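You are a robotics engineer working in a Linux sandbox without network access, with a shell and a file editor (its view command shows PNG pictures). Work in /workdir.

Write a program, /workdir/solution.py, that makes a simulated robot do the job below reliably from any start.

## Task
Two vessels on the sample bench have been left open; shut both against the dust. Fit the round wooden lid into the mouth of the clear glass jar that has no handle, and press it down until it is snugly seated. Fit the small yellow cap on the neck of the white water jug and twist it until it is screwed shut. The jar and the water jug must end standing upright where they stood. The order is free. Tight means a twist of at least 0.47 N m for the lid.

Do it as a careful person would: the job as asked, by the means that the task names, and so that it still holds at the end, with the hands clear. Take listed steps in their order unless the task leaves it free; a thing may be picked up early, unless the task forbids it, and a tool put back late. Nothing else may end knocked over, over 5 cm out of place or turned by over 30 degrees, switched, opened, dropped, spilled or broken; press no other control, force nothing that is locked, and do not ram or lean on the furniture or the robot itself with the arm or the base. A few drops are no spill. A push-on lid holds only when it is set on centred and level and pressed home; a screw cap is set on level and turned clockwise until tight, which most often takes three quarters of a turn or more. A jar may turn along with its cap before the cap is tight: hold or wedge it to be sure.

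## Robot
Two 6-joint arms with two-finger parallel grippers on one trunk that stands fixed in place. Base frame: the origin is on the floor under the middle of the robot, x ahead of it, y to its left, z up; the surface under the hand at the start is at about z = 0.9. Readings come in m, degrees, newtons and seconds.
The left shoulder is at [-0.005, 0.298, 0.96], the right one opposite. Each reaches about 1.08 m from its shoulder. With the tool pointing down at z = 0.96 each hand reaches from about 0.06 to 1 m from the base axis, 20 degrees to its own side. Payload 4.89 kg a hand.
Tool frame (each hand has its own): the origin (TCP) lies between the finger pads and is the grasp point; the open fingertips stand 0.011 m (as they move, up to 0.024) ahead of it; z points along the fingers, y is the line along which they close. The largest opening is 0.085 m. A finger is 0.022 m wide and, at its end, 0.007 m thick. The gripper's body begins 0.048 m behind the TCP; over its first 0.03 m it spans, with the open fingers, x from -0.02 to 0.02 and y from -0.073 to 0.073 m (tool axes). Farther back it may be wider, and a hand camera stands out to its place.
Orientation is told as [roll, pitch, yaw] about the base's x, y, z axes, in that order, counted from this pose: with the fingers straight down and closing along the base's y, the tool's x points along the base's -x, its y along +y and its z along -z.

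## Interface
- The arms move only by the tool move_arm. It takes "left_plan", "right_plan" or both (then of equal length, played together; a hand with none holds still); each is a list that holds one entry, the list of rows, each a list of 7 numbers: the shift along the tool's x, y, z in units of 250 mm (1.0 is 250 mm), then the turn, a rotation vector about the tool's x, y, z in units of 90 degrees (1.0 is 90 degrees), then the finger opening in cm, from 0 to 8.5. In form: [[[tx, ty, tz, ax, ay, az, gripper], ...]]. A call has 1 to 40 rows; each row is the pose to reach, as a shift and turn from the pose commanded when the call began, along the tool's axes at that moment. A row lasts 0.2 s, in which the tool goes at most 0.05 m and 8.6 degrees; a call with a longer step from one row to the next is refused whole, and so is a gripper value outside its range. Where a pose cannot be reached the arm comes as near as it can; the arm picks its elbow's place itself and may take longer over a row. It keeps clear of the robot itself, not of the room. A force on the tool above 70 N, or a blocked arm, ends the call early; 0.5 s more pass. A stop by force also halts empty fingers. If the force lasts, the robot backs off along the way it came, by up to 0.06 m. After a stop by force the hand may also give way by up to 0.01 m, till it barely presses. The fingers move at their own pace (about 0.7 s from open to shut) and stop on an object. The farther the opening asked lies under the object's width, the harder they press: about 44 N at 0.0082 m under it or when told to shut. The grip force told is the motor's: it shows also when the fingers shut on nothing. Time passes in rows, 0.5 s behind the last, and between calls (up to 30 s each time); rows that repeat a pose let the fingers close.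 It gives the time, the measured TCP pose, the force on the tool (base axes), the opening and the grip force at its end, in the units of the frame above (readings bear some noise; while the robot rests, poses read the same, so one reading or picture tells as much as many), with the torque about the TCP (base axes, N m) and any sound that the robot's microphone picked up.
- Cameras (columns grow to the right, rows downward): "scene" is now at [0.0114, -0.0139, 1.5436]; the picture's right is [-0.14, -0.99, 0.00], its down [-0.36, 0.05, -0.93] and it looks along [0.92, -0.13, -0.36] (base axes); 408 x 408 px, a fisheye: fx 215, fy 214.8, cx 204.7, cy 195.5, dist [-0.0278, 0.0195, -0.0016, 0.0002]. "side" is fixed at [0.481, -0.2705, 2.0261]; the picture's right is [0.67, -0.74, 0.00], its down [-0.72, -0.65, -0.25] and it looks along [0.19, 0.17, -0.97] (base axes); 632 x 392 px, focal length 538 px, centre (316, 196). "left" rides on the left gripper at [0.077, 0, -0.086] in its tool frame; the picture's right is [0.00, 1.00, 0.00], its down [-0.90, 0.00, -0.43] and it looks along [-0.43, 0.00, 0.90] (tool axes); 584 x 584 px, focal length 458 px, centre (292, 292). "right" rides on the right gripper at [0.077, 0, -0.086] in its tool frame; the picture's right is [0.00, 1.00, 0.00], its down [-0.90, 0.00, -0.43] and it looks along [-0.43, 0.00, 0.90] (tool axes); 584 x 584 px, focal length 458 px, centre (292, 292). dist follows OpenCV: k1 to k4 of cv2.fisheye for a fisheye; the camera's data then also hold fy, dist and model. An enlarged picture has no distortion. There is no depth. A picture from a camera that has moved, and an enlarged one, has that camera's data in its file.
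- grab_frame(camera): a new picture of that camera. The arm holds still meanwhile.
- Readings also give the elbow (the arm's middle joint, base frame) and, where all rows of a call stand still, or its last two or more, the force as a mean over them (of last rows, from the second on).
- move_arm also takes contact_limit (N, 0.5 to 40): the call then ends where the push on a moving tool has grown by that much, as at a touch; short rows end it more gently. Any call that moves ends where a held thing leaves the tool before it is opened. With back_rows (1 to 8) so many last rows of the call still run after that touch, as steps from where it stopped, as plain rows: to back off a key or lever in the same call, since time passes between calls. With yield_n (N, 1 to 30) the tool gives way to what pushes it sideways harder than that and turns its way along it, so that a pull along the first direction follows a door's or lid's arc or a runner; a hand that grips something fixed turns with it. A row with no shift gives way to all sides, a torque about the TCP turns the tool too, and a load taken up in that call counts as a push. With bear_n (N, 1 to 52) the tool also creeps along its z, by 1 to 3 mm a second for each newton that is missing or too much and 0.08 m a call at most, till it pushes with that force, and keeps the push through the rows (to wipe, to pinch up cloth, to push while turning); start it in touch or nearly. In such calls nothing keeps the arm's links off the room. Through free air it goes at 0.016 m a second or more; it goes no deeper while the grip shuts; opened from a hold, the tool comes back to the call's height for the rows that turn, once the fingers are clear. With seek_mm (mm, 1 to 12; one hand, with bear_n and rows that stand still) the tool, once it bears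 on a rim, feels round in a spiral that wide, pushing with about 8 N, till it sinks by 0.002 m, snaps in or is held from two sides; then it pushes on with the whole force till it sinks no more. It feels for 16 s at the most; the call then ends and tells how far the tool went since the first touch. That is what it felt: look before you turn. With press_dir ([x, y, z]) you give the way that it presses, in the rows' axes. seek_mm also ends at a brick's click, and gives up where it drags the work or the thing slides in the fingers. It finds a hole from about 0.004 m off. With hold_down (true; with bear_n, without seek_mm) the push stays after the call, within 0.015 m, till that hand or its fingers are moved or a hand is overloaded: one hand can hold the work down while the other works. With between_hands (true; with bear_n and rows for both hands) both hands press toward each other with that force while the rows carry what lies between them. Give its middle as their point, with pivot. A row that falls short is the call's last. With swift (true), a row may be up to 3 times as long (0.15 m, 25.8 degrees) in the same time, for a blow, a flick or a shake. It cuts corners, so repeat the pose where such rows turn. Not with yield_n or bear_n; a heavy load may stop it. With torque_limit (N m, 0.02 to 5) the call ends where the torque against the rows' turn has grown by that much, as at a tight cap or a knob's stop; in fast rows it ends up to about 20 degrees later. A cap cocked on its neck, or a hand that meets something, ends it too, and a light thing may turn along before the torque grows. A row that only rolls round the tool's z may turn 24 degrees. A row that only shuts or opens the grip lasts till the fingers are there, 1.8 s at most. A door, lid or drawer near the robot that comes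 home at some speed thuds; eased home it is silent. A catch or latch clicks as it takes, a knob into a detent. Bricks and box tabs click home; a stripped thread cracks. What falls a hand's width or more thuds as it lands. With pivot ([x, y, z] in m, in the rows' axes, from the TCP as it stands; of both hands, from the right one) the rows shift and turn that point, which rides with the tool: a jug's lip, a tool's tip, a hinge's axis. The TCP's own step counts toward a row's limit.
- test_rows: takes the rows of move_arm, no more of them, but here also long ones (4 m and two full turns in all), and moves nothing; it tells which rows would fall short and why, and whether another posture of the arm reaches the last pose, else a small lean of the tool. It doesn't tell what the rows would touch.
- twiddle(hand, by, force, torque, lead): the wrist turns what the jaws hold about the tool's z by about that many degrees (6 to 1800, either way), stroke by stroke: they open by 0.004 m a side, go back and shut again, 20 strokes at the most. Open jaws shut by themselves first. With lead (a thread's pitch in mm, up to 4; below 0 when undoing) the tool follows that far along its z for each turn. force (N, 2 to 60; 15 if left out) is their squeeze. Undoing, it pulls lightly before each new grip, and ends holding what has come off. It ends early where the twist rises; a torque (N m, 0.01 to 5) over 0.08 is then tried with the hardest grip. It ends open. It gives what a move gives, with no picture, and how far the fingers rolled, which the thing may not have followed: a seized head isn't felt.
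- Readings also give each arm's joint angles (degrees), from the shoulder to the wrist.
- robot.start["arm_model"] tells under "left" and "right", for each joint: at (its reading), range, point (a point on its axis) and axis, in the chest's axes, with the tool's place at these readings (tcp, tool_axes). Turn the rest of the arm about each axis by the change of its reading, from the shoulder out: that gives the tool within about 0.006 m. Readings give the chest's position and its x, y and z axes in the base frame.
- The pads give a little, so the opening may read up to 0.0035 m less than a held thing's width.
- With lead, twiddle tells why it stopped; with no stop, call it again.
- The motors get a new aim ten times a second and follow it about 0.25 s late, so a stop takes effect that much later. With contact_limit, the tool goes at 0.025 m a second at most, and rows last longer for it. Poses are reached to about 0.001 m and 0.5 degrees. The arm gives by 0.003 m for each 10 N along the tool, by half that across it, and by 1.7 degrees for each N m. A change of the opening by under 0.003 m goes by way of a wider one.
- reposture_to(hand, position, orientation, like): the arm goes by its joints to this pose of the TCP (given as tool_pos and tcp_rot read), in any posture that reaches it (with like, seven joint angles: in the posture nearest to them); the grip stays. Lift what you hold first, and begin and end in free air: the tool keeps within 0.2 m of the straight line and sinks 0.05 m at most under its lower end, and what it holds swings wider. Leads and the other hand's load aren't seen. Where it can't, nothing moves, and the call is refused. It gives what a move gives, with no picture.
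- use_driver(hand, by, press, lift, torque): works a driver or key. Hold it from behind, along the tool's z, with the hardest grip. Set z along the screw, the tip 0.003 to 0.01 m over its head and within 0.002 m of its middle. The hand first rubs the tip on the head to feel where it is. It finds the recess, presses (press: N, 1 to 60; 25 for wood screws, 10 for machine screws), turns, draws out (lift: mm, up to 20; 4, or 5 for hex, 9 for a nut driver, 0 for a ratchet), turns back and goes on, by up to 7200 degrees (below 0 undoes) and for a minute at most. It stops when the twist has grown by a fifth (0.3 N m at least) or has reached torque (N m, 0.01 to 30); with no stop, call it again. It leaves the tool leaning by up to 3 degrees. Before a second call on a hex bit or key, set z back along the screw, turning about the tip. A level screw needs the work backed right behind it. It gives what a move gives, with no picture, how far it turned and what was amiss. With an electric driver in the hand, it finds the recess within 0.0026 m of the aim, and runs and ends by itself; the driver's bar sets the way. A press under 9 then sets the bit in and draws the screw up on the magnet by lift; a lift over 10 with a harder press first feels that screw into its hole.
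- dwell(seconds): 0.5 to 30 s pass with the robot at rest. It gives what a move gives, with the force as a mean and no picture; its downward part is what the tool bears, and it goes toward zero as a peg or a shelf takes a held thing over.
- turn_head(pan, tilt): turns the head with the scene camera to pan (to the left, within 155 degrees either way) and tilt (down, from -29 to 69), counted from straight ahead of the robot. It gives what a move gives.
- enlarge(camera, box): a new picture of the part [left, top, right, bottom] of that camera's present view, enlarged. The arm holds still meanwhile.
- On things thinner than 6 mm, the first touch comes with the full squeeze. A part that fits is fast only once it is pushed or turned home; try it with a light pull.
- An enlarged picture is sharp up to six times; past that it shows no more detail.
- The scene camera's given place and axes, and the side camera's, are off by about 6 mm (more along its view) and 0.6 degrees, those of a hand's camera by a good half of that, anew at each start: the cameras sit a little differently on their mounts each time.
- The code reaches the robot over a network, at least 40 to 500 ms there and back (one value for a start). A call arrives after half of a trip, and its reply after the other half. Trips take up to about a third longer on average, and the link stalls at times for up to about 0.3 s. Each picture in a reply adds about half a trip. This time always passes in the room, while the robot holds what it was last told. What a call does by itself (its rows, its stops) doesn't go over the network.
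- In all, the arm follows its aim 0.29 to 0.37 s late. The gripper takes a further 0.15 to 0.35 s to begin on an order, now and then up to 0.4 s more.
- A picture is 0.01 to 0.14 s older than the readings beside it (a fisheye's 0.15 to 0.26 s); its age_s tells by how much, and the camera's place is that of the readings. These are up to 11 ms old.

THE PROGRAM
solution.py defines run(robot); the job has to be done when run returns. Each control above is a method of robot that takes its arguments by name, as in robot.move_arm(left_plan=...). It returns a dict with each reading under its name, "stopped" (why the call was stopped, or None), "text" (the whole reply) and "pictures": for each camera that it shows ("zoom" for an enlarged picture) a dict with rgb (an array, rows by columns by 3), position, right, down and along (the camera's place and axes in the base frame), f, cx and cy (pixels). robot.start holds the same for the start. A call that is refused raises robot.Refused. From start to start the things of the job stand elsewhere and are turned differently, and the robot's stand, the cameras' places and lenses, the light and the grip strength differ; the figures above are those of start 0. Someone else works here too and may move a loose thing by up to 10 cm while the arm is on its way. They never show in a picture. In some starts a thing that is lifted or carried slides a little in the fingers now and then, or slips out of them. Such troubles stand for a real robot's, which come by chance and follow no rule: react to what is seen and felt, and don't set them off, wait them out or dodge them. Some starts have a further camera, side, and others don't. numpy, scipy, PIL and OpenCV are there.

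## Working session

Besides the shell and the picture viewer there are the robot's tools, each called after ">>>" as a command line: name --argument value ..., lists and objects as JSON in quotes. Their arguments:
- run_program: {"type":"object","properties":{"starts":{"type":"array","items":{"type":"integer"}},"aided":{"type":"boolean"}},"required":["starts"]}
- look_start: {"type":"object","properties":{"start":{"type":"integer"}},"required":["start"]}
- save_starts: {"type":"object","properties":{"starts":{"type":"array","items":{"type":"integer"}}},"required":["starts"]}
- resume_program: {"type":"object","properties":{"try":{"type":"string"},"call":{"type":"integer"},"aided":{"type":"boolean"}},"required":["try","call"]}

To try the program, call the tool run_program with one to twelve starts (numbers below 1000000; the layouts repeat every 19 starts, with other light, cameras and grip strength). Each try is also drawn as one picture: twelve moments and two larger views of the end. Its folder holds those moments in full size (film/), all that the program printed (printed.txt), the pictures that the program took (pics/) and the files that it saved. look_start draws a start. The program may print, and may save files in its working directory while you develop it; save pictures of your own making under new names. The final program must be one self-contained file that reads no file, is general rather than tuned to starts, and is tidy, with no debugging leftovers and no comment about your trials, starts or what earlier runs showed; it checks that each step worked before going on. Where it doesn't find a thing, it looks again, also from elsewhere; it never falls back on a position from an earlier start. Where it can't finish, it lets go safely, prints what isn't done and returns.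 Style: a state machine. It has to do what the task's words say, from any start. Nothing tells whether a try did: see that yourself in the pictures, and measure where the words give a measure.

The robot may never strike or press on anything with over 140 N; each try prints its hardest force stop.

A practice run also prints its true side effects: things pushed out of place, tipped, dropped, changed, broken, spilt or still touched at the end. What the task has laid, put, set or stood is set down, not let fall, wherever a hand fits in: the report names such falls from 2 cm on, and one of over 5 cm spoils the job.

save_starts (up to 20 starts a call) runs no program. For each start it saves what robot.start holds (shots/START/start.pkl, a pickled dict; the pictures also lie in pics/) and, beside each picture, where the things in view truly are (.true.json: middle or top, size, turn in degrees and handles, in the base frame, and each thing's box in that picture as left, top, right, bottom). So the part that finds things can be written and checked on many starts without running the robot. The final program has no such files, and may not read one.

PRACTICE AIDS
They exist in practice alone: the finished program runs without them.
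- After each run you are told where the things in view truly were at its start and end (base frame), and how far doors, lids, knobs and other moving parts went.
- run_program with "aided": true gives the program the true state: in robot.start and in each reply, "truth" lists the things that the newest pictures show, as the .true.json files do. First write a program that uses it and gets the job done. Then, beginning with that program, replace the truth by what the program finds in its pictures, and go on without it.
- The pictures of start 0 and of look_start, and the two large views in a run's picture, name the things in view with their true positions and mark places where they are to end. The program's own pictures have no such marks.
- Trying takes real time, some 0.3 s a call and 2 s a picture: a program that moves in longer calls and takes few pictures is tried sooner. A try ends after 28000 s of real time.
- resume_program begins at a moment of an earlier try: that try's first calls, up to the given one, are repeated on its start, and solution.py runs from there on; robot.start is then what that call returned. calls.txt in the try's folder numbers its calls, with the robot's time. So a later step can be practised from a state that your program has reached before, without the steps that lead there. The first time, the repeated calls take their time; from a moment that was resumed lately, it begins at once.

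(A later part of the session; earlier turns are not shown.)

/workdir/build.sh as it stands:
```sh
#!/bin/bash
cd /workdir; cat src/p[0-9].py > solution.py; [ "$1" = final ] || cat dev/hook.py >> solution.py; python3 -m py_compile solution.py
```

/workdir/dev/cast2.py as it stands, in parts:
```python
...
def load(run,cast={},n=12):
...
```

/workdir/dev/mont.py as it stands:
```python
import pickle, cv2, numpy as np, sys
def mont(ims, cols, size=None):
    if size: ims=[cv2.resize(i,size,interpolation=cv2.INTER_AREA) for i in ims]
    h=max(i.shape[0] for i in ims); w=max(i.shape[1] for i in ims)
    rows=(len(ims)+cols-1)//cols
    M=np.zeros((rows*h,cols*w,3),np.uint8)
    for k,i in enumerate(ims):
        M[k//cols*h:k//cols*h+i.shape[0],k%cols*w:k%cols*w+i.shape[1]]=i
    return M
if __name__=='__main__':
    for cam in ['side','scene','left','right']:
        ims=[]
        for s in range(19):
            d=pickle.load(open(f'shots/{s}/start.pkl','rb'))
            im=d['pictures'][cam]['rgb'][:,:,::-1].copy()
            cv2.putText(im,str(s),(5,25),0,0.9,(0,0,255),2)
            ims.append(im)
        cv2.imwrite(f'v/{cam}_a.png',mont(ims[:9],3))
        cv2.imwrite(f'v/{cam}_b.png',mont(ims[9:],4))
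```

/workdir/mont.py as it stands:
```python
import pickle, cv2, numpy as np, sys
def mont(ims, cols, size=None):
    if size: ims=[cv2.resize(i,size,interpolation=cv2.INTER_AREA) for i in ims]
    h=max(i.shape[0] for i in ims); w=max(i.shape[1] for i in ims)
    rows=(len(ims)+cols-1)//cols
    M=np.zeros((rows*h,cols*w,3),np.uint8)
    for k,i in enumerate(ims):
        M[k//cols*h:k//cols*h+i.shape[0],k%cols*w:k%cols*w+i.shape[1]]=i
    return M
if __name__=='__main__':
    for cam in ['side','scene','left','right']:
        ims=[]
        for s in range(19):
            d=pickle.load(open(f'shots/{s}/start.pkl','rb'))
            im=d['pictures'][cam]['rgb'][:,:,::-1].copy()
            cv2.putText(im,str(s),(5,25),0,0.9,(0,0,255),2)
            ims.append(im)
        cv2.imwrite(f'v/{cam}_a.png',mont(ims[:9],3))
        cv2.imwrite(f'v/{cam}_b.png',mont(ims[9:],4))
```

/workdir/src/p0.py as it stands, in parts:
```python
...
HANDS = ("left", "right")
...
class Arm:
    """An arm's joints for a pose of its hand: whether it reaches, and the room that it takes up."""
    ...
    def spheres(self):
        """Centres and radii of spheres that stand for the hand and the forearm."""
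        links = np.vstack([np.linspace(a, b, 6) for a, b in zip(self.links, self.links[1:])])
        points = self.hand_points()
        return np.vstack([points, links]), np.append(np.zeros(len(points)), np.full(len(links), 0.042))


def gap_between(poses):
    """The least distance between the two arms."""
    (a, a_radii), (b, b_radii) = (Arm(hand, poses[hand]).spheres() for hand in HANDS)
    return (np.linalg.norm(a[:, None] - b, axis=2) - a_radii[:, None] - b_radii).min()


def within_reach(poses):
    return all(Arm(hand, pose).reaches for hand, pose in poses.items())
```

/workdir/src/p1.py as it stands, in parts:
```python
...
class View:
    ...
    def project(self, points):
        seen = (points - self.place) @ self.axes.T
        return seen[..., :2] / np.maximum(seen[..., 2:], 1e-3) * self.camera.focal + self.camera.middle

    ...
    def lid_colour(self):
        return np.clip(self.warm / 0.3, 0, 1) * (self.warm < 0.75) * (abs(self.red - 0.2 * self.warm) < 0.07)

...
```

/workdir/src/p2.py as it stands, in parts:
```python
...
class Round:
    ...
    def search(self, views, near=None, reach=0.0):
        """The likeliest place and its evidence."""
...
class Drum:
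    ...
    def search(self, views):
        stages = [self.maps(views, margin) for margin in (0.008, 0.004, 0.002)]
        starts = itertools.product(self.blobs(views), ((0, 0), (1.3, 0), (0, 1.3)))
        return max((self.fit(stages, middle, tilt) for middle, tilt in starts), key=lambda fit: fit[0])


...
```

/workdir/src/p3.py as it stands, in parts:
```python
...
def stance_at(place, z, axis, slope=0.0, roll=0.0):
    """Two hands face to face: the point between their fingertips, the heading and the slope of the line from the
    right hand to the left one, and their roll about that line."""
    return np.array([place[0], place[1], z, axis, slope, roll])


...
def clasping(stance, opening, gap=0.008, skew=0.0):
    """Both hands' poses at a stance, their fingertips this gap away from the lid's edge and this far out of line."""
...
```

```bash
cd /workdir && sed -n '/== tighten_cap/,/== tighten_cap #194/p' runs/061_start2002/log.txt | grep -v -e search -e '  twist' | cut -c1-130 | sed 's/  #//' | head -34; echo; sed -n '/== tighten_cap/,/AGAIN/p' runs/061_start114/log.txt | grep -v -e search -e '  twist' | cut -c1-130 | sed 's/  #//' | sed -n 5,26p; echo;  sed -n '/== grasp_lid/,/== survey/p' runs/061_start2012/log.txt | cut -c1-215 | sed -E 's/ T\[[^]]*\]//g; s/  #//' | sed -n 8,48p
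```

```text
== tighten_cap #167
168 t376 R [0.5845, -0.2335, 1.1683] [0.2, -22.1, 43.5] F[-0.2, -0.2, 1.1] T[0.01, 0.0, -0.01] w0.0624 g0.0 
169 t377 R [0.5896, -0.2281, 1.1691] [0.0, -19.8, 44.7] F[0.0, 0.5, 0.1] T[0.0, -0.01, -0.01] w0.0624 g0.1 
170 look right
171 t379 R [0.589, -0.2276, 1.1464] [0.0, -19.8, 44.7] F[0.1, -0.7, 0.3] T[0.01, 0.02, -0.02] w0.0274 g0.1 
172 t382 R [0.59, -0.2282, 1.1278] [0.0, -19.8, 44.7] F[-0.7, 0.0, 2.1] T[-0.02, -0.01, 0.01] w0.0274 g0.0 ['stopped in row 15 
(top -1.9)
173 t385 R [0.5895, -0.2282, 1.1267] [0.1, -20.8, 44.8] F[1.7, 3.4, 21.3] T[0.09, 0.06, -0.04] w0.0274 g3.2 
174 t387 R [0.5892, -0.2278, 1.1259] [-0.3, -20.9, 45.1] F[-1.9, 3.9, 42.4] T[0.13, 0.24, -0.04] w0.0312 g9.4 
175 t389 R [0.5889, -0.2274, 1.1247] [-0.9, -21.4, 45.2] F[-1.2, 2.1, 61.9] T[-0.03, 0.13, -0.12] w0.0354 g16.9 
176 t390 R [0.5894, -0.2278, 1.1247] [-0.2, -21.3, 45.2] F[-1.9, 1.7, 60.3] T[-0.02, 0.22, -0.16] w0.0354 g18.3 
177 t392 R [0.5923, -0.2267, 1.0977] [0.7, -20.1, 40.1] F[3.9, 3.7, 10.4] T[-0.18, 0.06, 0.07] w0.0878 g0.0 
178 t394 R [0.5918, -0.2267, 1.1014] [0.6, -20.2, 40.0] F[0.6, 0.1, 6.6] T[-0.01, 0.08, 0.01] w0.0849 g2.6 
179 t395 R [0.5919, -0.2273, 1.1038] [0.7, -20.1, 40.0] F[-2.3, -1.1, 5.3] T[-0.04, 0.02, 0.03] w0.0844 g0.3 
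180 t397 R [0.5913, -0.2274, 1.1065] [0.6, -20.1, 40.1] F[-1.3, 0.1, 6.1] T[-0.02, 0.02, 0.01] w0.0814 g2.6 
181 t399 R [0.5904, -0.2273, 1.1116] [0.5, -20.0, 40.1] F[-0.6, -3.8, 8.7] T[-0.1, 0.06, 0.02] w0.0742 g5.3 
182 t401 R [0.5894, -0.2286, 1.1176] [0.7, -20.3, 39.8] F[-4.7, -2.6, 13.7] T[-0.1, 0.11, 0.04] w0.0628 g7.7 
183 t403 R [0.5881, -0.23, 1.1272] [0.5, -20.1, 40.1] F[-4.1, -4.6, 16.1] T[-0.19, 0.1, -0.04] w0.0283 g5.8 
184 t404 R [0.5906, -0.2297, 1.1436] [0.8, -20.3, 39.9] F[1.2, -0.3, -0.6] T[0.01, 0.0, 0.0] w0.041 g0.9 ['stopped in row 2 (ri
185 t405 R [0.5886, -0.2303, 1.1699] [0.8, -20.3, 39.9] F[0.1, 1.8, -0.7] T[0.02, -0.01, -0.01] w0.0276 g0.0 

AGAIN its twist came to only 0.07 N m
== run_cap_down #185
186 t407 R [0.5877, -0.2349, 1.1488] [-0.1, -22.1, 75.1] F[0.6, -0.4, -0.2] T[0.03, 0.04, 0.0] w0.0622 g0.1 
187 look right
188 t408 R [0.587, -0.2351, 1.1335] [-0.1, -22.0, 75.1] F[0.0, -0.3, 0.5] T[-0.01, -0.02, 0.02] w0.0622 g0.1 
189 t410 R [0.5856, -0.2344, 1.1084] [-0.1, -22.0, 75.1] F[0.0, -0.1, -0.3] T[-0.03, 0.0, 0.02] w0.0622 g0.0 
190 t412 R [0.5866, -0.2347, 1.1088] [-0.1, -22.1, 75.1] F[2.6, -0.5, 0.2] T[0.0, -0.04, 0.03] w0.0474 g22.2 
191 t414 R [0.5871, -0.2349, 1.1086] [-0.2, -22.3, 75.2] F[0.6, 0.9, 20.2] T[0.09, 0.19, 0.05] w0.0474 g22.9 
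192 t416 R [0.5855, -0.2335, 1.1081] [-0.3, -22.3, 60.1] F[-2.3, -2.4, 18.3] T[0.06, 0.06, 0.34] w0.0474 g22.9 
193 t418 R [0.5855, -0.2336, 1.1082] [-0.4, -22.3, 59.6] F[2.3, 3.7, 0.1] T[0.05, -0.34, 0.08] w0.0474 g22.4 
194 t420 R [0.5851, -0.2346, 1.1092] [0.1, -22.1, 58.9] F[-1.2, -0.1, -0.2] T[-0.01, -0.01, 0.0] w0.0616 g0.1 
== tighten_cap #194

170 t398 R [0.8565, -0.3564, 1.1479] [-0.1, -19.8, 29.5] F[0.0, 0.0, -0.7] T[-0.02, 0.0, 0.0] w0.029 g0.0 
171 t402 R [0.857, -0.358, 1.1276] [-0.1, -19.7, 29.5] F[-0.6, 0.2, 0.7] T[0.04, 0.0, -0.01] w0.029 g0.0 ['stopped in row 16 (r
(top -2.0)
172 t404 R [0.8554, -0.3563, 1.1274] [-0.3, -20.7, 29.6] F[-1.0, 2.3, 19.1] T[0.11, 0.1, 0.03] w0.0215 g6.8 
173 t407 R [0.8559, -0.3567, 1.1259] [-0.1, -21.3, 29.7] F[-0.8, 2.7, 37.2] T[0.14, 0.16, -0.02] w0.0307 g6.7 
174 t410 R [0.8559, -0.3564, 1.1253] [-0.2, -21.5, 29.8] F[-3.3, 4.2, 55.8] T[0.22, 0.23, -0.07] w0.0334 g13.8 
175 t411 R [0.8559, -0.3564, 1.1251] [-0.3, -21.6, 29.9] F[-3.1, 4.9, 60.6] T[0.19, 0.26, -0.06] w0.0342 g15.7 
176 t414 R [0.8555, -0.3565, 1.1254] [-0.4, -22.0, 25.3] F[1.3, 4.8, 62.4] T[0.08, 0.1, 0.04] w0.0321 g15.3 
177 t416 R [0.8566, -0.3574, 1.1252] [0.1, -22.1, 20.5] F[0.3, 3.1, 62.6] T[-0.01, 0.17, 0.29] w0.0336 g16.9 
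178 t418 R [0.8576, -0.3583, 1.1246] [0.5, -22.2, 15.2] F[3.5, 4.6, 60.8] T[0.26, 0.05, 0.15] w0.0344 g17.3 
179 t420 R [0.858, -0.3583, 1.1244] [-0.2, -22.1, 10.2] F[5.6, 1.7, 60.6] T[0.0, -0.08, 0.27] w0.0334 g17.5 
180 t421 R [0.8589, -0.3594, 1.1241] [0.2, -22.3, 5.2] F[4.7, 0.7, 60.0] T[-0.03, 0.01, 0.25] w0.0344 g18.9 
181 t423 R [0.862, -0.3604, 1.0911] [0.5, -19.9, -0.3] F[1.5, -2.2, 9.7] T[0.02, 0.14, 0.03] w0.088 g0.1 
182 t425 R [0.8629, -0.3605, 1.0957] [0.6, -20.1, -0.5] F[3.0, 0.0, 9.0] T[-0.01, 0.09, 0.0] w0.0847 g1.9 
183 t427 R [0.8631, -0.3604, 1.1016] [0.5, -20.1, -0.4] F[3.4, 0.4, 10.1] T[0.0, 0.11, -0.02] w0.078 g4.9 
184 t428 R [0.863, -0.3589, 1.1077] [0.6, -20.2, -0.5] F[0.5, 0.4, 11.4] T[-0.02, 0.15, 0.01] w0.0659 g7.2 
185 t430 R [0.8628, -0.3599, 1.1136] [0.6, -20.1, -0.5] F[-3.8, 0.8, 12.3] T[0.02, 0.13, -0.02] w0.0484 g7.8 
186 t433 R [0.8607, -0.3594, 1.1213] [0.5, -20.2, -0.5] F[-4.7, -0.8, 13.5] T[-0.02, 0.11, 0.04] w0.0329 g4.4 
187 t435 R [0.8605, -0.3598, 1.1223] [0.6, -20.2, -0.6] F[-0.9, 0.7, 6.8] T[0.01, 0.05, 0.01] w0.0313 g0.1 
188 t436 R [0.8618, -0.3594, 1.1381] [0.7, -20.0, -0.7] F[1.0, -0.1, -1.6] T[0.02, 0.0, -0.01] w0.0288 g0.0 ['stopped in row 2 
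189 t438 R [0.8623, -0.3602, 1.1698] [0.6, -20.1, -0.6] F[0.9, 1.2, -0.5] T[-0.02, 0.01, 0.0] w0.0288 g0.0 


25 t64 L [0.5423, 0.2109, 0.9354] [-0.1, -12.1, -179.6] F[-0.2, 0.0, 0.6] w0.0504 g0.0 R [0.4105, 0.2107, 0.9361] [-0.1, -12.2, 0.0] F[0.5, 0.2, 0.0] w0.0503 g0.2 
26 t66 L [0.532, 0.2112, 0.9353] [0.4, -11.8, 179.9] F[2.2, 0.6, -0.8] w0.0509 g0.4 R [0.4189, 0.2114, 0.9361] [0.0, -11.5, -0.1] F[-2.7, -0.9, 0.6] w0.0503 g0.4 
   clasp [0.4758 0.2106 0.917  0.     0.     0.    ] sq 2.5 sh 0.8 gap -5.0 skew 0.1
27 t68 L [0.5319, 0.2112, 0.9358] [0.3, -11.6, 179.8] F[7.8, 2.9, 0.4] w0.0512 g2.6 R [0.4193, 0.2118, 0.936] [0.0, -11.3, -0.2] F[-6.9, -1.2, -0.3] w0.051 g0.8 
   clasp [0.4758 0.2106 0.917  0.     0.     0.    ] sq 7.3 sh 2.1 gap -7.0 skew 0.4
28 t70 L [0.5312, 0.2114, 0.9362] [0.3, -11.3, 179.9] F[12.2, 0.8, 0.1] w0.0515 g2.5 R [0.4191, 0.2115, 0.9364] [0.0, -11.0, 0.0] F[-12.8, -1.0, 0.0] w0.0511 g2.0 
   clasp [0.4758 0.2106 0.917  0.     0.     0.    ] sq 12.5 sh 0.9 gap -8.9 skew 0.6
29 t71 L [0.5308, 0.2118, 0.9374] [0.3, -10.9, 179.8] F[19.1, 1.4, 0.7] w0.0521 g4.3 R [0.4193, 0.2121, 0.936] [0.0, -10.8, -0.1] F[-18.7, -2.1, 0.7] w0.0512 g3.0 
   clasp [0.4758 0.2106 0.917  0.     0.     0.    ] sq 18.9 sh 1.8 gap -9.2 skew 0.8
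30 t72 L [0.5308, 0.2117, 0.9375] [0.3, -10.9, 179.9] F[18.3, 1.6, 0.0] w0.0521 g2.7 R [0.4193, 0.2118, 0.9359] [0.0, -10.8, 0.0] F[-19.0, -1.2, 1.4] w0.0512 g3.4 
   clasp [0.4758 0.2106 0.917  0.     0.     0.    ] sq 18.6 sh 1.4 gap -9.5 skew 1.0
31 t75 L [0.5298, 0.2118, 1.0058] [0.3, -11.0, 179.9] F[18.2, 0.3, 2.3] w0.0523 g4.9 R [0.4208, 0.2115, 0.9886] [-0.1, -10.8, 0.1] F[-18.4, -0.1, -3.3] w0.052 g4.5 
   clasp [0.4758 0.2106 0.9791 0.     0.     0.    ] sq 18.3 sh 0.2 gap -9.9 skew 1.1

TROUBLE the hands were stopped while they carried the lid
== let_go #31
32 t77 L [0.5311, 0.2115, 0.9441] [0.1, -11.7, -179.6] F[22.6, -1.2, 0.3] w0.0528 g5.8 R [0.42, 0.2104, 0.9436] [0.3, -11.7, 0.4] F[-22.4, 1.9, -1.4] w0.0524 g5.4 
   clasp [0.4758 0.2106 0.925  0.     0.     0.    ] sq 22.5 sh -1.5 gap -9.3 skew 0.8
33 t79 L [0.5307, 0.2117, 0.9422] [0.1, -11.8, -179.6] F[21.6, -1.1, 0.3] w0.0528 g5.8 R [0.4196, 0.2105, 0.9423] [0.2, -11.7, 0.4] F[-21.3, 1.6, 0.0] w0.0524 g5.5 
   clasp [0.4758 0.2106 0.923  0.     0.     0.    ] sq 21.5 sh -1.3 gap -8.9 skew 0.6
34 t80 L [0.5309, 0.2116, 0.9396] [0.1, -11.8, -179.7] F[20.4, -0.4, -0.2] w0.0528 g6.1 R [0.4199, 0.2106, 0.94] [0.2, -11.8, 0.3] F[-20.0, 0.5, 0.0] w0.0524 g5.9 
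   clasp [0.4758 0.2106 0.921  0.     0.     0.    ] sq 20.2 sh -0.4 gap -8.9 skew 0.6
35 t82 L [0.5311, 0.2114, 0.9381] [0.1, -11.8, -179.7] F[19.6, -0.7, -0.3] w0.0528 g6.3 R [0.4199, 0.2107, 0.9381] [0.2, -11.9, 0.2] F[-19.0, -0.1, -0.7] w0.0524 g5.6 
   clasp [0.4758 0.2106 0.919  0.     0.     0.    ] sq 19.3 sh -0.3 gap -9.1 skew 0.5
36 t83 L [0.531, 0.2115, 0.9365] [0.1, -11.8, -179.7] F[20.0, -0.9, -0.3] w0.0528 g6.3 R [0.42, 0.2107, 0.9366] [0.2, -11.9, 0.3] F[-18.9, 0.9, 0.5] w0.0524 g5.3 
   clasp [0.4758 0.2106 0.917  0.     0.     0.    ] sq 19.4 sh -0.9 gap -9.2 skew 0.4
37 t85 L [0.5314, 0.2116, 0.9352] [0.2, -11.8, -179.7] F[19.9, -0.1, 0.9] w0.0528 g6.0 R [0.4204, 0.2107, 0.9357] [0.1, -12.0, 0.3] F[-20.5, 0.0, 2.9] w0.0524 g6.2 
   clasp [0.4758 0.2106 0.915  0.     0.     0.    ] sq 20.2 sh -0.0 gap -9.1 skew 0.4
38 t86 L [0.5336, 0.2108, 0.9321] [0.0, -13.0, -179.6] F[0.6, -0.3, 0.2] w0.0489 g0.0 R [0.4184, 0.2095, 0.9353] [0.2, -12.9, -0.1] F[-0.7, 0.7, 0.3] w0.0506 g0.0 ['stopped 
39 t88 L [0.542, 0.2112, 0.934] [0.2, -12.0, 179.8] F[0.6, 0.1, 0.4] w0.0489 g0.0 R [0.4083, 0.2103, 0.9344] [-0.2, -11.8, -0.1] F[0.5, 0.4, -0.4] w0.0506 g0.1 
40 t90 L [0.5422, 0.2104, 1.1698] [0.2, -11.9, 179.8] F[0.6, 0.6, -0.2] w0.0489 g0.1 R [0.4095, 0.2104, 1.1687] [-0.2, -11.8, 0.0] F[0.0, -0.7, 0.0] w0.0501 g0.1 
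== survey #40
== grasp_lid #61
62 t147 L [0.5385, 0.2099, 1.0042] [-0.3, -12.1, -179.9] F[-0.3, -0.1, 0.6] w0.0504 g0.1 R [0.4065, 0.2107, 1.0036] [-0.2, -11.9, 0.3] F[0.3, 0.6, 0.9] w0.05 g0.0 
63 look left
64 look right
   search lid_colour 0.908 [0.4743 0.2093] 0.35
   search lid_colour 0.908 [0.4743 0.2093] 0.35
65 t150 L [0.5379, 0.2101, 0.9559] [-0.3, -12.1, -179.9] F[0.1, -0.1, 0.1] w0.0504 g0.1 R [0.4083, 0.2097, 0.9559] [0.3, -12.0, -0.3] F[0.0, 1.4, -0.3] w0.05 g0.1 
66 t152 L [0.5389, 0.2102, 0.9368] [0.2, -12.2, -180.0] F[0.0, -0.5, 0.0] w0.0504 g0.0 R [0.4073, 0.2087, 0.935] [0.3, -12.0, -0.3] F[0.2, 0.1, 0.1] w0.05 g0.0 
67 t154 L [0.5295, 0.2109, 0.9352] [0.2, -12.1, -180.0] F[2.7, -1.0, 0.1] w0.0506 g1.0 R [0.4161, 0.2096, 0.9349] [-0.2, -11.8, 0.4] F[-2.0, 0.3, -0.1] w0.0507 g0.4 
```

```bash
cd /workdir && grep -n '#31 ' runs/061_start2012/log.txt | cut -c150-; grep -h 'search' runs/061_start2012/log.txt | awk '{print $2,$3,$NF}' | uniq | tr '\n' ';'; grep drum runs/061_start2012/log.txt; ls runs/061_start2012/pics | head -40 | tr '\n' ' '; cat dev/cast2.py | head -40; cat dv.py | head -30
```

```text
0.8, 0.1] F[-18.4, -0.1, -3.3] T[0.02, 0.25, -0.07] w0.052 g4.5 
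shade 0.900 0.70;shade 0.900 0.73;hollow 1.086 0.91;lid_colour 0.908 0.36;shade 0.900 0.66;shade 0.900 0.72;hollow 1.086 0.90;lid_colour 0.908 0.35;shade 0.900 0.81;shade 0.900 0.80;lid_colour 1.064 0.83;yellow 0.900 0.91;hollow 1.086 0.87;yellow 1.081 0.91;yellow 1.081 0.88;yellow 1.081 0.86;   drum lid_colour 0.59 [0.4806 0.2097 0.9175] tilt 6.0 dir -112
   drum yellow 0.80 [ 0.4402 -0.1498  0.911 ] tilt 6.4 dir -4
   drum yellow 0.78 [ 0.4402 -0.1498  0.9112] tilt 5.3 dir -9
   drum lid_colour 0.69 [0.4758 0.2106 0.9185] tilt 10.3 dir 161
   drum lid_colour 0.63 [0.4765 0.2099 0.9174] tilt 3.3 dir 169
   drum yellow 0.82 [ 0.4398 -0.1491  0.9108] tilt 12.5 dir -27
   drum yellow 0.78 [ 0.4398 -0.149   0.9108] tilt 12.7 dir -27
   drum lid_colour 0.70 [0.4729 0.2098 0.919 ] tilt 10.3 dir -171
000_left.json 000_left.png 000_right.json 000_right.png 000_scene.json 000_scene.png 000_side.json 000_side.png 002_left.json 002_left.png 003_right.json 003_right.png 005_left.json 005_left.png 007_right.json 007_right.png 010_left.json 010_left.png 011_right.json 011_right.png 015_right.json 015_right.png 018_right.json 018_right.png 026_left.json 026_left.png 027_right.json 027_right.png 030_left.json 030_left.png 031_right.json 031_right.png 057_left.json 057_left.png 058_right.json 058_right.png 060_left.json 060_left.png 061_right.json 061_right.png import sys,glob,pickle,os
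exec(''.join(open(f).read() for f in sorted(glob.glob('/workdir/%s/p[0-9].py'%os.environ.get('SRC','src')))))
np.set_printoptions(precision=1,suppress=True,linewidth=160)
CASTS={'none':(1,1,1),'warm':(1.45,.87,.59),'cold':(.62,.95,1.45),'dark':(.4,.4,.4),'bright':(1.4,1.4,1.4),'green':(.8,1.25,.8)}
def load(run,cast={},n=12):
    pk='/workdir/dev/c_%s.pkl'%run
    if not os.path.exists(pk): pickle.dump(pickle.load(open('/workdir/runs/'+run+'/data.pkl','rb'))[:n],open(pk,'wb'))
    D=pickle.load(open(pk,'rb')); C={}; V=[]; T={}
    for d in D:
        pose=Pose(d['pos'],d['rot'],d['w']); h=d['cam']; rgb=np.uint8(np.clip(cv2.imdecode(d['pic']['jpg'],1)*np.array(CASTS[cast.get(h,'none')]),0,255))
        for t in d['truth']: T.setdefault('cap' if t['name']=='lid' and t['size'][0]<0.06 else t['name'],np.array(t['centre']))
        if h not in C:
            C[h]=Camera(d['pic'],pose)
            if 'balance' in globals(): balance(View(C[h],pose,rgb),rgb)
        v=View(C[h],pose,rgb); v.rgb=rgb; v.n=int(d['tag']); v.h=h
        if 'all' in d:
            o=HANDS[h=='left']; P=Arm(o,Pose(d['all'][o+'_tool_pos'],d['all'][o+'_tcp_rot'],d['all'][o+'_width'])).hand_points()
            if ((P-v.place)@v.axes[2]).min()>0.02: v.hide(P)
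        V.append(v)
    return C,V,T
def ev(run,cast={},T0=None):
    C,V,T=load(run,cast); T=T0 or T; S=V[:8]; calibrate(list(C.values()),S); o=[]
    p,e=JAR.search(S); p=JAR.refine(S,p); o.append('jar %.2f %s'%(e,(p-T['sample jar'][:2])*1000))
    for n,s in (('lid',LID),('cap',CAP)):
        e,m,a=s.search(S); o.append('%s %.2f %s'%(n,e,(m-T[n])*1000))
    j=T['deionised water jug'][:2]; r=Room(S,{}); g=[p for p in JUG.peaks(S,0.03) if r.inland(p)>0]
    o.append('jug#%s'%[k for k,p in enumerate(g) if apart(p,j)<0.1][:1])
    if not T0: p,e=MOUTH.search(V[8:10],j,0.13); o.append('mouth %.2f %s'%(e,(MOUTH.refine(V[8:10],p)-j)*1000))
    print(run[-7:],*cast.items(),*o,flush=True)
if __name__=='__main__':
    if sys.argv[1]=='2012':
        ev('055_start2012',T0={'sample jar':np.array([0.494,0.049,0.982]),'deionised water jug':np.array([0.778,-0.177,0.999]),'lid':np.array([0.48,0.21,0.913]),'cap':np.array([0.44,-0.15,0.911])})
    for r in sys.argv[2].split(','):
        for c in sys.argv[3].split(','):
            ev(r,{} if c=='none' else {h:c for h in HANDS})
import sys,pickle,cv2
from mont import mont
D=[d for d in pickle.load(open(sys.argv[1]+'/data.pkl','rb')) if d['cam'] in ('left','right') and d['tag']!='0']
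ims=[]
for d in sorted(D,key=lambda d:d['cam']):
    im=cv2.imdecode(d['pic']['jpg'],1)[:,:,::-1].copy(); cv2.putText(im,d['cam']+d['tag'],(3,25),0,0.9,(0,0,255),2); ims.append(im)
cv2.imwrite('v/a.png',mont(ims,4,(400,400)))
```

```bash
cd /workdir && sed -n 28,36p runs/061_start2012/calls.txt | cut -c1-300; sed -n '/== grasp_lid #61/,/== seat_lid/p' runs/061_start2012/log.txt | cut -c1-215 | sed -E 's/ T\[[^]]*\]//g; s/  #//' | sed -n 14,24p; grep -l "hands were stopped" runs/*/log.txt; cat > dev/lc.py <<'E'
import sys; sys.argv=sys.argv[:1]+['x','','']+sys.argv[1:]
exec(open('/workdir/dev/cast2.py').read().split("if __name__")[0])
C,V,T=load(sys.argv[4],n=40)
ims=[]
for v in V:
    if v.n in map(int,sys.argv[5].split(',')):
        p=v.project(np.array([0.48,0.21,0.92])).astype(int)
        a=np.hstack([v.rgb[...,::-1],np.uint8(np.clip(v.plain,0,255))[...,::-1],cv2.cvtColor(np.uint8(v.lid_colour()*(0.5+0.5*v.open)*255),cv2.COLOR_GRAY2BGR)])
        ims.append(cv2.resize(a,None,fx=0.6,fy=0.6)); print(v.n,v.h,v.camera.gains)
cv2.imwrite('/workdir/v/a.png',np.vstack(ims))
E
grep -n 'look' runs/061_start2012/log.txt | head -14 | tr '\n' ' '; python3 dev/lc.py 061_start2012 63,64
```

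```text
28 69.6 s move_arm
29 71.1 s move_arm
30 72.5 s move_arm
31 74.6 s move_arm
32 77.3 s move_arm
33 78.8 s move_arm
34 80.2 s move_arm
35 81.7 s move_arm
36 83.1 s move_arm
   clasp [0.4729 0.2098 0.917  0.     0.     0.    ] sq 12.4 sh 1.3 gap -8.9 skew 0.1
70 t159 L [0.528, 0.2113, 0.9379] [0.2, -10.8, -179.9] F[18.5, 1.2, -0.5] w0.0518 g2.9 R [0.4169, 0.2108, 0.9348] [-0.3, -11.0, 0.4] F[-18.2, -0.5, 2.0] w0.0515 g3.2 
   clasp [0.4729 0.2098 0.917  0.     0.     0.    ] sq 18.4 sh 0.9 gap -9.3 skew 0.2
71 t165 L [0.5271, 0.2114, 1.1419] [0.1, -10.7, -179.9] F[21.0, 1.0, 0.9] w0.0525 g4.6 R [0.4163, 0.2109, 1.1386] [-0.3, -10.8, 0.4] F[-19.9, -1.0, -1.2] w0.0519 g4.0 
   clasp [0.4729 0.2098 1.122  0.     0.     0.    ] sq 20.4 sh 1.0 gap -9.2 skew 0.4
== hover_lid #71
72 t170 L [0.5486, 0.0512, 1.1411] [0.1, -10.7, -179.8] F[23.0, -1.1, 0.1] w0.0525 g5.1 R [0.4379, 0.0505, 1.1403] [-0.2, -10.8, 0.5] F[-21.7, 0.3, -0.6] w0.0525 g5.3 
   clasp [0.4943 0.0496 1.122  0.     0.     0.    ] sq 22.4 sh -0.7 gap -8.6 skew 0.3
73 look left
74 look right
   search shade 0.900 [0.4976 0.05  ] 0.81
runs/053_start109/log.txt
runs/055_start2009/log.txt
runs/061_start2012/log.txt
3:  #2 look left 4:  #3 look right 6:  #5 look left 7:  #6 look right 9:  #8 look left 10:  #9 look right 18:  #12 look right 20:  #14 look right 29:  #19 look left 30:  #20 look right 34:  #22 look left 35:  #23 look right 73:  #43 look left 74:  #44 look right 63 left [0.6 1.2 1.7]
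64 right [1.1 1.1 1.2]
```

View /workdir/v/a.png

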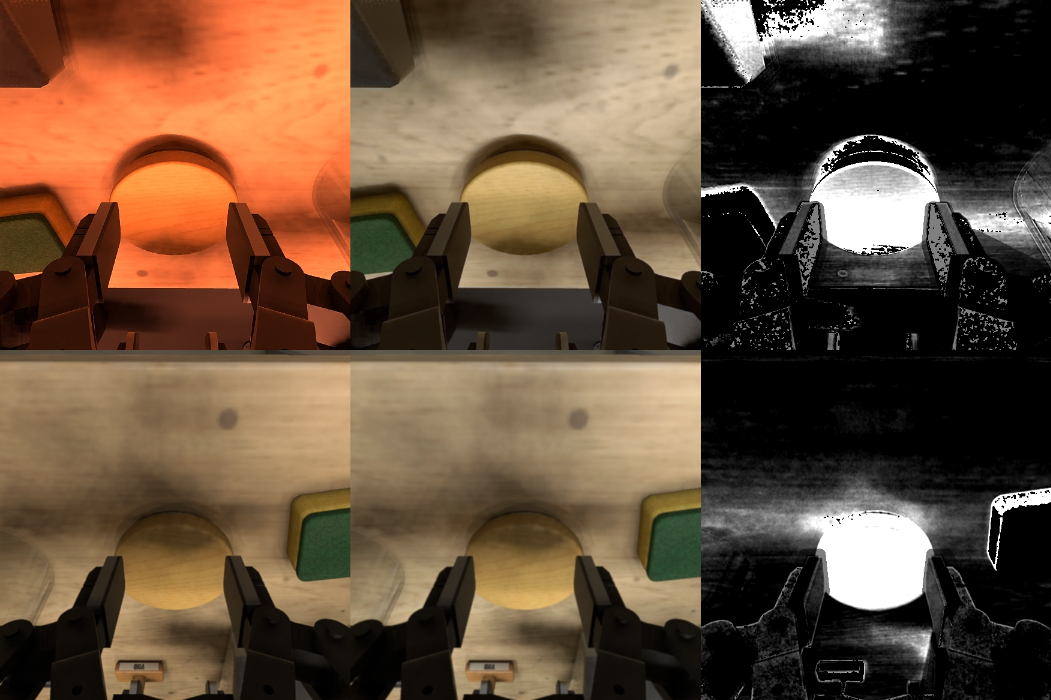

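```bash
cd /workdir && grep -h 'search lid_colour 0.908' runs/05[3-5]*/log.txt runs/061*/log.txt | awk '{print $NF}' | uniq | sort | tr '\n' ' '; cat > solution.py <<'E'
def run(robot):
    print(robot.start.get('stopped')); print(robot.start['text'])
E
```

```text
0.35 0.36 0.40 0.40 0.40 0.40 0.41 0.41 0.41 0.43 0.43 0.43 0.43 0.44 0.45 0.45 0.45 0.46 0.48 0.48 0.48 0.49 0.49 0.49 0.50 0.50 0.51 0.52 0.53 0.55 0.55 0.55 0.55 0.56 0.56 0.57 0.57 0.58 0.61 0.64 
```

>>> resume_program --try "061_start2012" --call 31

```text
start 2012: the program ran to its end; ended at 75 s after 0 calls; force stops 0; side effects: jar/cap is still touched; picture: runs/062_start2012/film.png
truly, at the start (base frame, m): sample jar middle [0.494, 0.049, 0.982], turned -61.0 degrees; deionised water jug middle [0.778, -0.177, 0.999], turned -100.0 degrees; measuring jug middle [0.48, -0.336, 0.972], turned -70.0 degrees; lid middle [0.44, -0.15, 0.911], turned 90.0 degrees; lid middle [0.48, 0.21, 0.913], turned 90.0 degrees; sponge middle [0.44, 0.35, 0.916]
truly, at the end (base frame, m): sample jar middle [0.494, 0.049, 0.982], turned -61.0 degrees; deionised water jug middle [0.778, -0.177, 0.999], turned -100.0 degrees; lid middle [0.477, 0.212, 0.975], turned 91.0 degrees; sponge middle [0.44, 0.35, 0.916]; rubber stamp middle [0.68, 0.165, 0.939], turned -90.0 degrees; sample scale tare button middle [0.616, 0.36, 0.964], slid to -0.0 (shut 0.0, open 0.002); left sample bench drawer middle [0.528, 0.179, 0.778], slid to 0.0 (shut 0.0, open 0.415); ink pad middle [0.66, 0.025, 0.908], turned -90.0 degrees; sample scale middle [0.76, 0.42, 1.11], turned -90.0 degrees; spray bottle middle [0.88, 0.15, 1.035], turned -90.0 degrees; lid middle [0.44, -0.15, 0.911], turned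 90.0 degrees
truly, parts that move: sample scale tare button slides from 0 (shut) to 2 (open) mm: -0 at the start, -0 to -0 on the way, -0 at the end; left sample bench drawer slides from 0 (shut) to 415 (open) mm: 0 at the start, 0 to 0 on the way, 0 at the end
None
clock: 74.6
left_tool_pos: [0.5298, 0.2117, 1.0061]
left_tcp_rot: [0.3, -11.0, 179.9]
left_contact_force: [18.1, 1.6, 3.1]
left_ft_torque: [0.04, -0.27, -0.06]
left_width: 0.0521
left_grip_force: 4.6
left_joint angles: [7.9, 9.1, 0.0, 98.3, 96.6, 88.2, -172.4]
left_elbow: [0.1256, 0.4035, 1.378]
right_tool_pos: [0.4207, 0.2115, 0.9886]
right_tcp_rot: [-0.1, -10.8, 0.1]
right_contact_force: [-18.2, -1.1, -3.5]
right_ft_torque: [-0.04, 0.27, -0.08]
right_width: 0.052
right_grip_force: 4.7
right_joint angles: [52.5, 30.8, 0.0, 75.5, 112.8, 98.6, 51.9]
right_elbow: [0.1882, -0.2412, 1.3269]
right hand out of reach, approached as far as the arm can: row 7 (row 7: the arm would meet the other arm; short by 0.013 m and 0.0 degrees)
left joints allow a turn about the tool's z of: [0.0, -340.0]
right joints allow a turn about the tool's z of: [120.0, -220.0]
chest position: [0.0001, 0.0, 0.96]
chest axes: [[1.0, 0.0, 0.0], [0.0, 1.0, 0.0], [0.0, 0.0, 1.0]]
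head pan, tilt: [-9.6, 31.3]
```

```bash
cd /workdir && ./build.sh; for r in 053_start109 055_start2009; do grep -B4 -m1 "hands were stopped" runs/$r/log.txt | sed -E 's/ T\[[^]]*\]//g' | cut -c1-330; done; cat > dev/gap.py <<'E'
import glob,re
exec(''.join(open(f).read() for f in sorted(glob.glob('/workdir/src/p[0-9].py'))))
def gaps(x,y,axis,op=0.05,gap=-0.004): return [round(1000*gap_between(clasping(stance_at((x,y),z,axis),op,gap))) for z in (0.917,0.95,0.985,1.02,1.07,1.122)]
print('2012',gaps(0.4758,0.2106,0),gaps(0.4729,0.2098,0))
seen=set()
for f in sorted(glob.glob('/workdir/runs/05[3-5]*/log.txt'))+glob.glob('/workdir/runs/061*/log.txt'):
    o=[]
    for l in open(f):
        m=re.search(r'clasp \[([^\]]*)\]',l)
        if m:
            s=np.array(m[1].split(),float)
            if abs(s[2]-1.122)<1e-3: o.append((round(s[0],2),round(s[1],2),s[3],min(gaps(s[0],s[1],s[3])[4 if len(o) else 0:])))
    print(f.split('/')[3][-9:],*['(%.2f %.2f a%.0f g%d)'%x for x in o[:2]],'STOP' if 'hands were stopped' in open(f).read() else '')
E
python3 dev/gap.py
```

```text
== hover_lid #28
  #29 t72 L [0.5335, 0.0727, 1.1433] [-0.2, -10.5, -169.7] F[9.1, 1.7, 0.6] w0.0506 g0.9 R [0.4217, 0.0531, 1.1381] [-0.1, -10.9, 9.9] F[-9.2, -2.5, -0.1] w0.0512 g0.4 ['stopped in row 14 (left hand): the held thing left the tool; the commanded pose is now the measured one']
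   clasp [ 0.4776  0.0635  1.122  10.      0.      0.    ] sq 9.4 sh 0.5 gap -10.1 skew 0.0

TROUBLE the hands were stopped while they carried the lid
   spot jar moved 58.3 err [ 0.4917 -0.0299]
  #35 t88 L [0.4928, 0.003, 1.1426] [0.3, -11.1, -169.5] F[9.1, 1.1, 0.4] w0.0517 g5.6 R [0.3826, -0.0174, 1.1383] [0.3, -11.0, 10.1] F[-8.6, -2.1, -0.9] w0.0512 g1.1 ['stopped in row 6 (left hand): the held thing left the tool; the commanded pose is now the measured one']
   clasp [ 0.4379 -0.0076  1.1217 10.      0.      0.    ] sq 9.0 sh 0.0 gap -10.4 skew 0.2

TROUBLE the hands were stopped while they carried the lid
2012 [31, 31, 31, 31, 31, 31] [32, 32, 32, 32, 32, 32]
_start100 (0.58 0.21 a2 g32) (0.52 0.08 a2 g34) 
_start101 (0.53 0.21 a8 g34) (0.51 0.07 a8 g34) 
_start102 (0.48 0.16 a170 g34) (0.45 -0.01 a170 g34) 
_start103 (0.53 0.26 a10 g33) (0.56 0.00 a10 g34) 
_start104 (0.53 0.21 a5 g33) (0.43 0.00 a5 g34) 
_start105 (0.53 0.26 a8 g32) (0.43 0.11 a8 g34) 
_start106 (0.53 0.26 a10 g33) (0.48 0.10 a10 g34) 
_start107 (0.48 0.16 a168 g34) (0.48 -0.01 a168 g34) 
_start108 (0.53 0.21 a10 g34) (0.53 0.23 a10 g34) 
_start109 (0.53 0.16 a10 g34) (0.48 0.06 a10 g34) STOP
_start110 (0.53 0.16 a10 g34) (0.48 -0.01 a10 g34) 
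_start111 (0.53 0.21 a10 g34) (0.55 0.03 a10 g34) 
_start112 (0.48 0.21 a12 g34) (0.49 0.05 a12 g34) 
_start113 (0.48 0.21 a12 g34) (0.42 0.02 a12 g34) 
_start114 
_start115 (0.53 0.26 a10 g33) (0.44 0.03 a10 g34) 
_start116 (0.58 0.21 a8 g34) (0.53 0.01 a8 g34) 
_start117 (0.53 0.16 a-5 g31) (0.51 0.05 a-5 g34) 
_start118 (0.48 0.26 a18 g34) (0.63 0.17 a0 g32) 
start2001 (0.53 0.21 a8 g34) (0.51 0.07 a8 g34) 
start2002 (0.48 0.16 a168 g34) (0.45 -0.01 a168 g34) 
start2003 (0.53 0.26 a10 g33) (0.56 0.00 a10 g34) 
_start114 (0.58 0.16 a10 g34) (0.60 0.01 a10 g34) 
start2004 (0.53 0.21 a10 g34) (0.43 0.00 a10 g34) 
start2005 (0.53 0.26 a8 g32) (0.43 0.11 a8 g34) 
start2006 (0.53 0.26 a10 g33) (0.48 0.10 a10 g34) 
start2007 (0.48 0.16 a168 g34) (0.48 -0.01 a168 g34) 
start2008 (0.53 0.21 a10 g34) (0.54 0.07 a10 g34) 
start2009 (0.53 0.16 a10 g34) (0.44 -0.01 a10 g34) STOP
start2010 (0.53 0.16 a-5 g31) (0.48 -0.01 a-5 g34) 
start2011 (0.53 0.21 a10 g34) (0.55 0.03 a10 g34) 
start2012 
start2013 (0.48 0.21 a12 g34) (0.42 0.02 a12 g34) 
start2015 (0.53 0.26 a10 g33) (0.44 0.03 a10 g34) 
start2011 (0.53 0.21 a10 g34) (0.55 0.03 a10 g34) 
_start112 (0.48 0.21 a12 g34) (0.49 0.05 a12 g34) 
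_start114 (0.58 0.16 a10 g34) (0.60 0.01 a10 g34) 
start2002 (0.48 0.16 a168 g34) (0.45 -0.01 a168 g34) 
_start108 (0.53 0.21 a10 g34) (0.54 0.07 a10 g34) 
start2012 (0.47 0.21 a0 g32) (0.49 0.05 a0 g34) STOP
start2013 (0.48 0.21 a12 g34) (0.43 0.02 a12 g34) 
start2005 (0.53 0.26 a8 g32) (0.43 0.11 a8 g34) 
```

```bash
cd /workdir && cat > dev/gap2.py <<'E'
import glob,re
exec(''.join(open(f).read() for f in sorted(glob.glob('/workdir/src/p[0-9].py'))))
def lg(x,y,axis,z=0.985):
    P=clasping(stance_at((x,y),z,axis),0.05,-0.004)
    (a, ar), (b, br) = (Arm(h,P[h]).spheres() for h in HANDS)
    D=np.linalg.norm(a[:, None] - b, axis=2) - ar[:, None] - br
    D[np.ix_(ar==0,br==0)]=9
    i,j=np.unravel_index(D.argmin(),D.shape); n=(ar==0).sum()
    return '%3d(%d,%d)%s'%(D.min()*1000,i-n,j-n,'' if within_reach(P) else 'x')
for p in ((0.4758,0.2106),(0.48,0.16),(0.48,0.26),(0.53,0.16),(0.53,0.21),(0.53,0.26),(0.58,0.21),(0.58,0.16),(0.63,0.17),(0.5,0.0)):
    print(p,*['%g:%s'%(a,lg(*p,a)) for a in (-5,0,5,10,18,168,180)])
E
python3 dev/gap2.py
```

```text
(0.4758, 0.2106) -5: 30(11,17)x 0: 31(11,17) 5: 33(11,17) 10: 36(11,17) 18: 42(11,17) 168: 54(-34,23) 180: 54(-34,23)
(0.48, 0.16) -5: 31(11,17) 0: 34(11,17) 5: 37(11,17) 10: 41(11,17) 18: 48(11,17) 168: 54(-34,23) 180: 54(-34,23)
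(0.48, 0.26) -5: 29(11,17)x 0: 29(11,17)x 5: 30(11,17)x 10: 32(11,17) 18: 37(11,17) 168: 54(-34,23) 180: 54(-34,23)
(0.53, 0.16) -5: 31(11,17) 0: 33(11,17) 5: 36(11,17) 10: 40(11,17) 18: 47(11,17) 168: 54(-34,23) 180: 54(-34,23)
(0.53, 0.21) -5: 30(11,17)x 0: 31(11,17)x 5: 33(11,17) 10: 36(11,17) 18: 42(11,17) 168: 54(-34,23) 180: 54(-34,23)
(0.53, 0.26) -5: 29(11,17)x 0: 29(11,17)x 5: 30(11,17)x 10: 32(11,17) 18: 37(11,17) 168: 54(-34,23)x 180: 54(-34,23)x
(0.58, 0.21) -5: 29(11,17)x 0: 30(11,17)x 5: 32(11,17) 10: 35(11,17) 18: 41(11,17) 168: 54(-34,23)x 180: 54(-34,23)x
(0.58, 0.16) -5: 31(11,17)x 0: 32(11,17) 5: 35(11,17) 10: 39(11,17) 18: 46(11,17) 168: 54(-34,23) 180: 54(-34,23)
(0.63, 0.17) -5: 30(11,17)x 0: 32(11,17) 5: 34(11,17) 10: 38(11,17) 18: 45(11,17) 168: 54(-34,23)x 180: 54(-34,23)x
(0.5, 0.0) -5: 41(11,17) 0: 46(11,17) 5: 51(11,17) 10: 54(-34,23) 18: 54(-34,23) 168: 54(-34,23) 180: 46(17,11)
```

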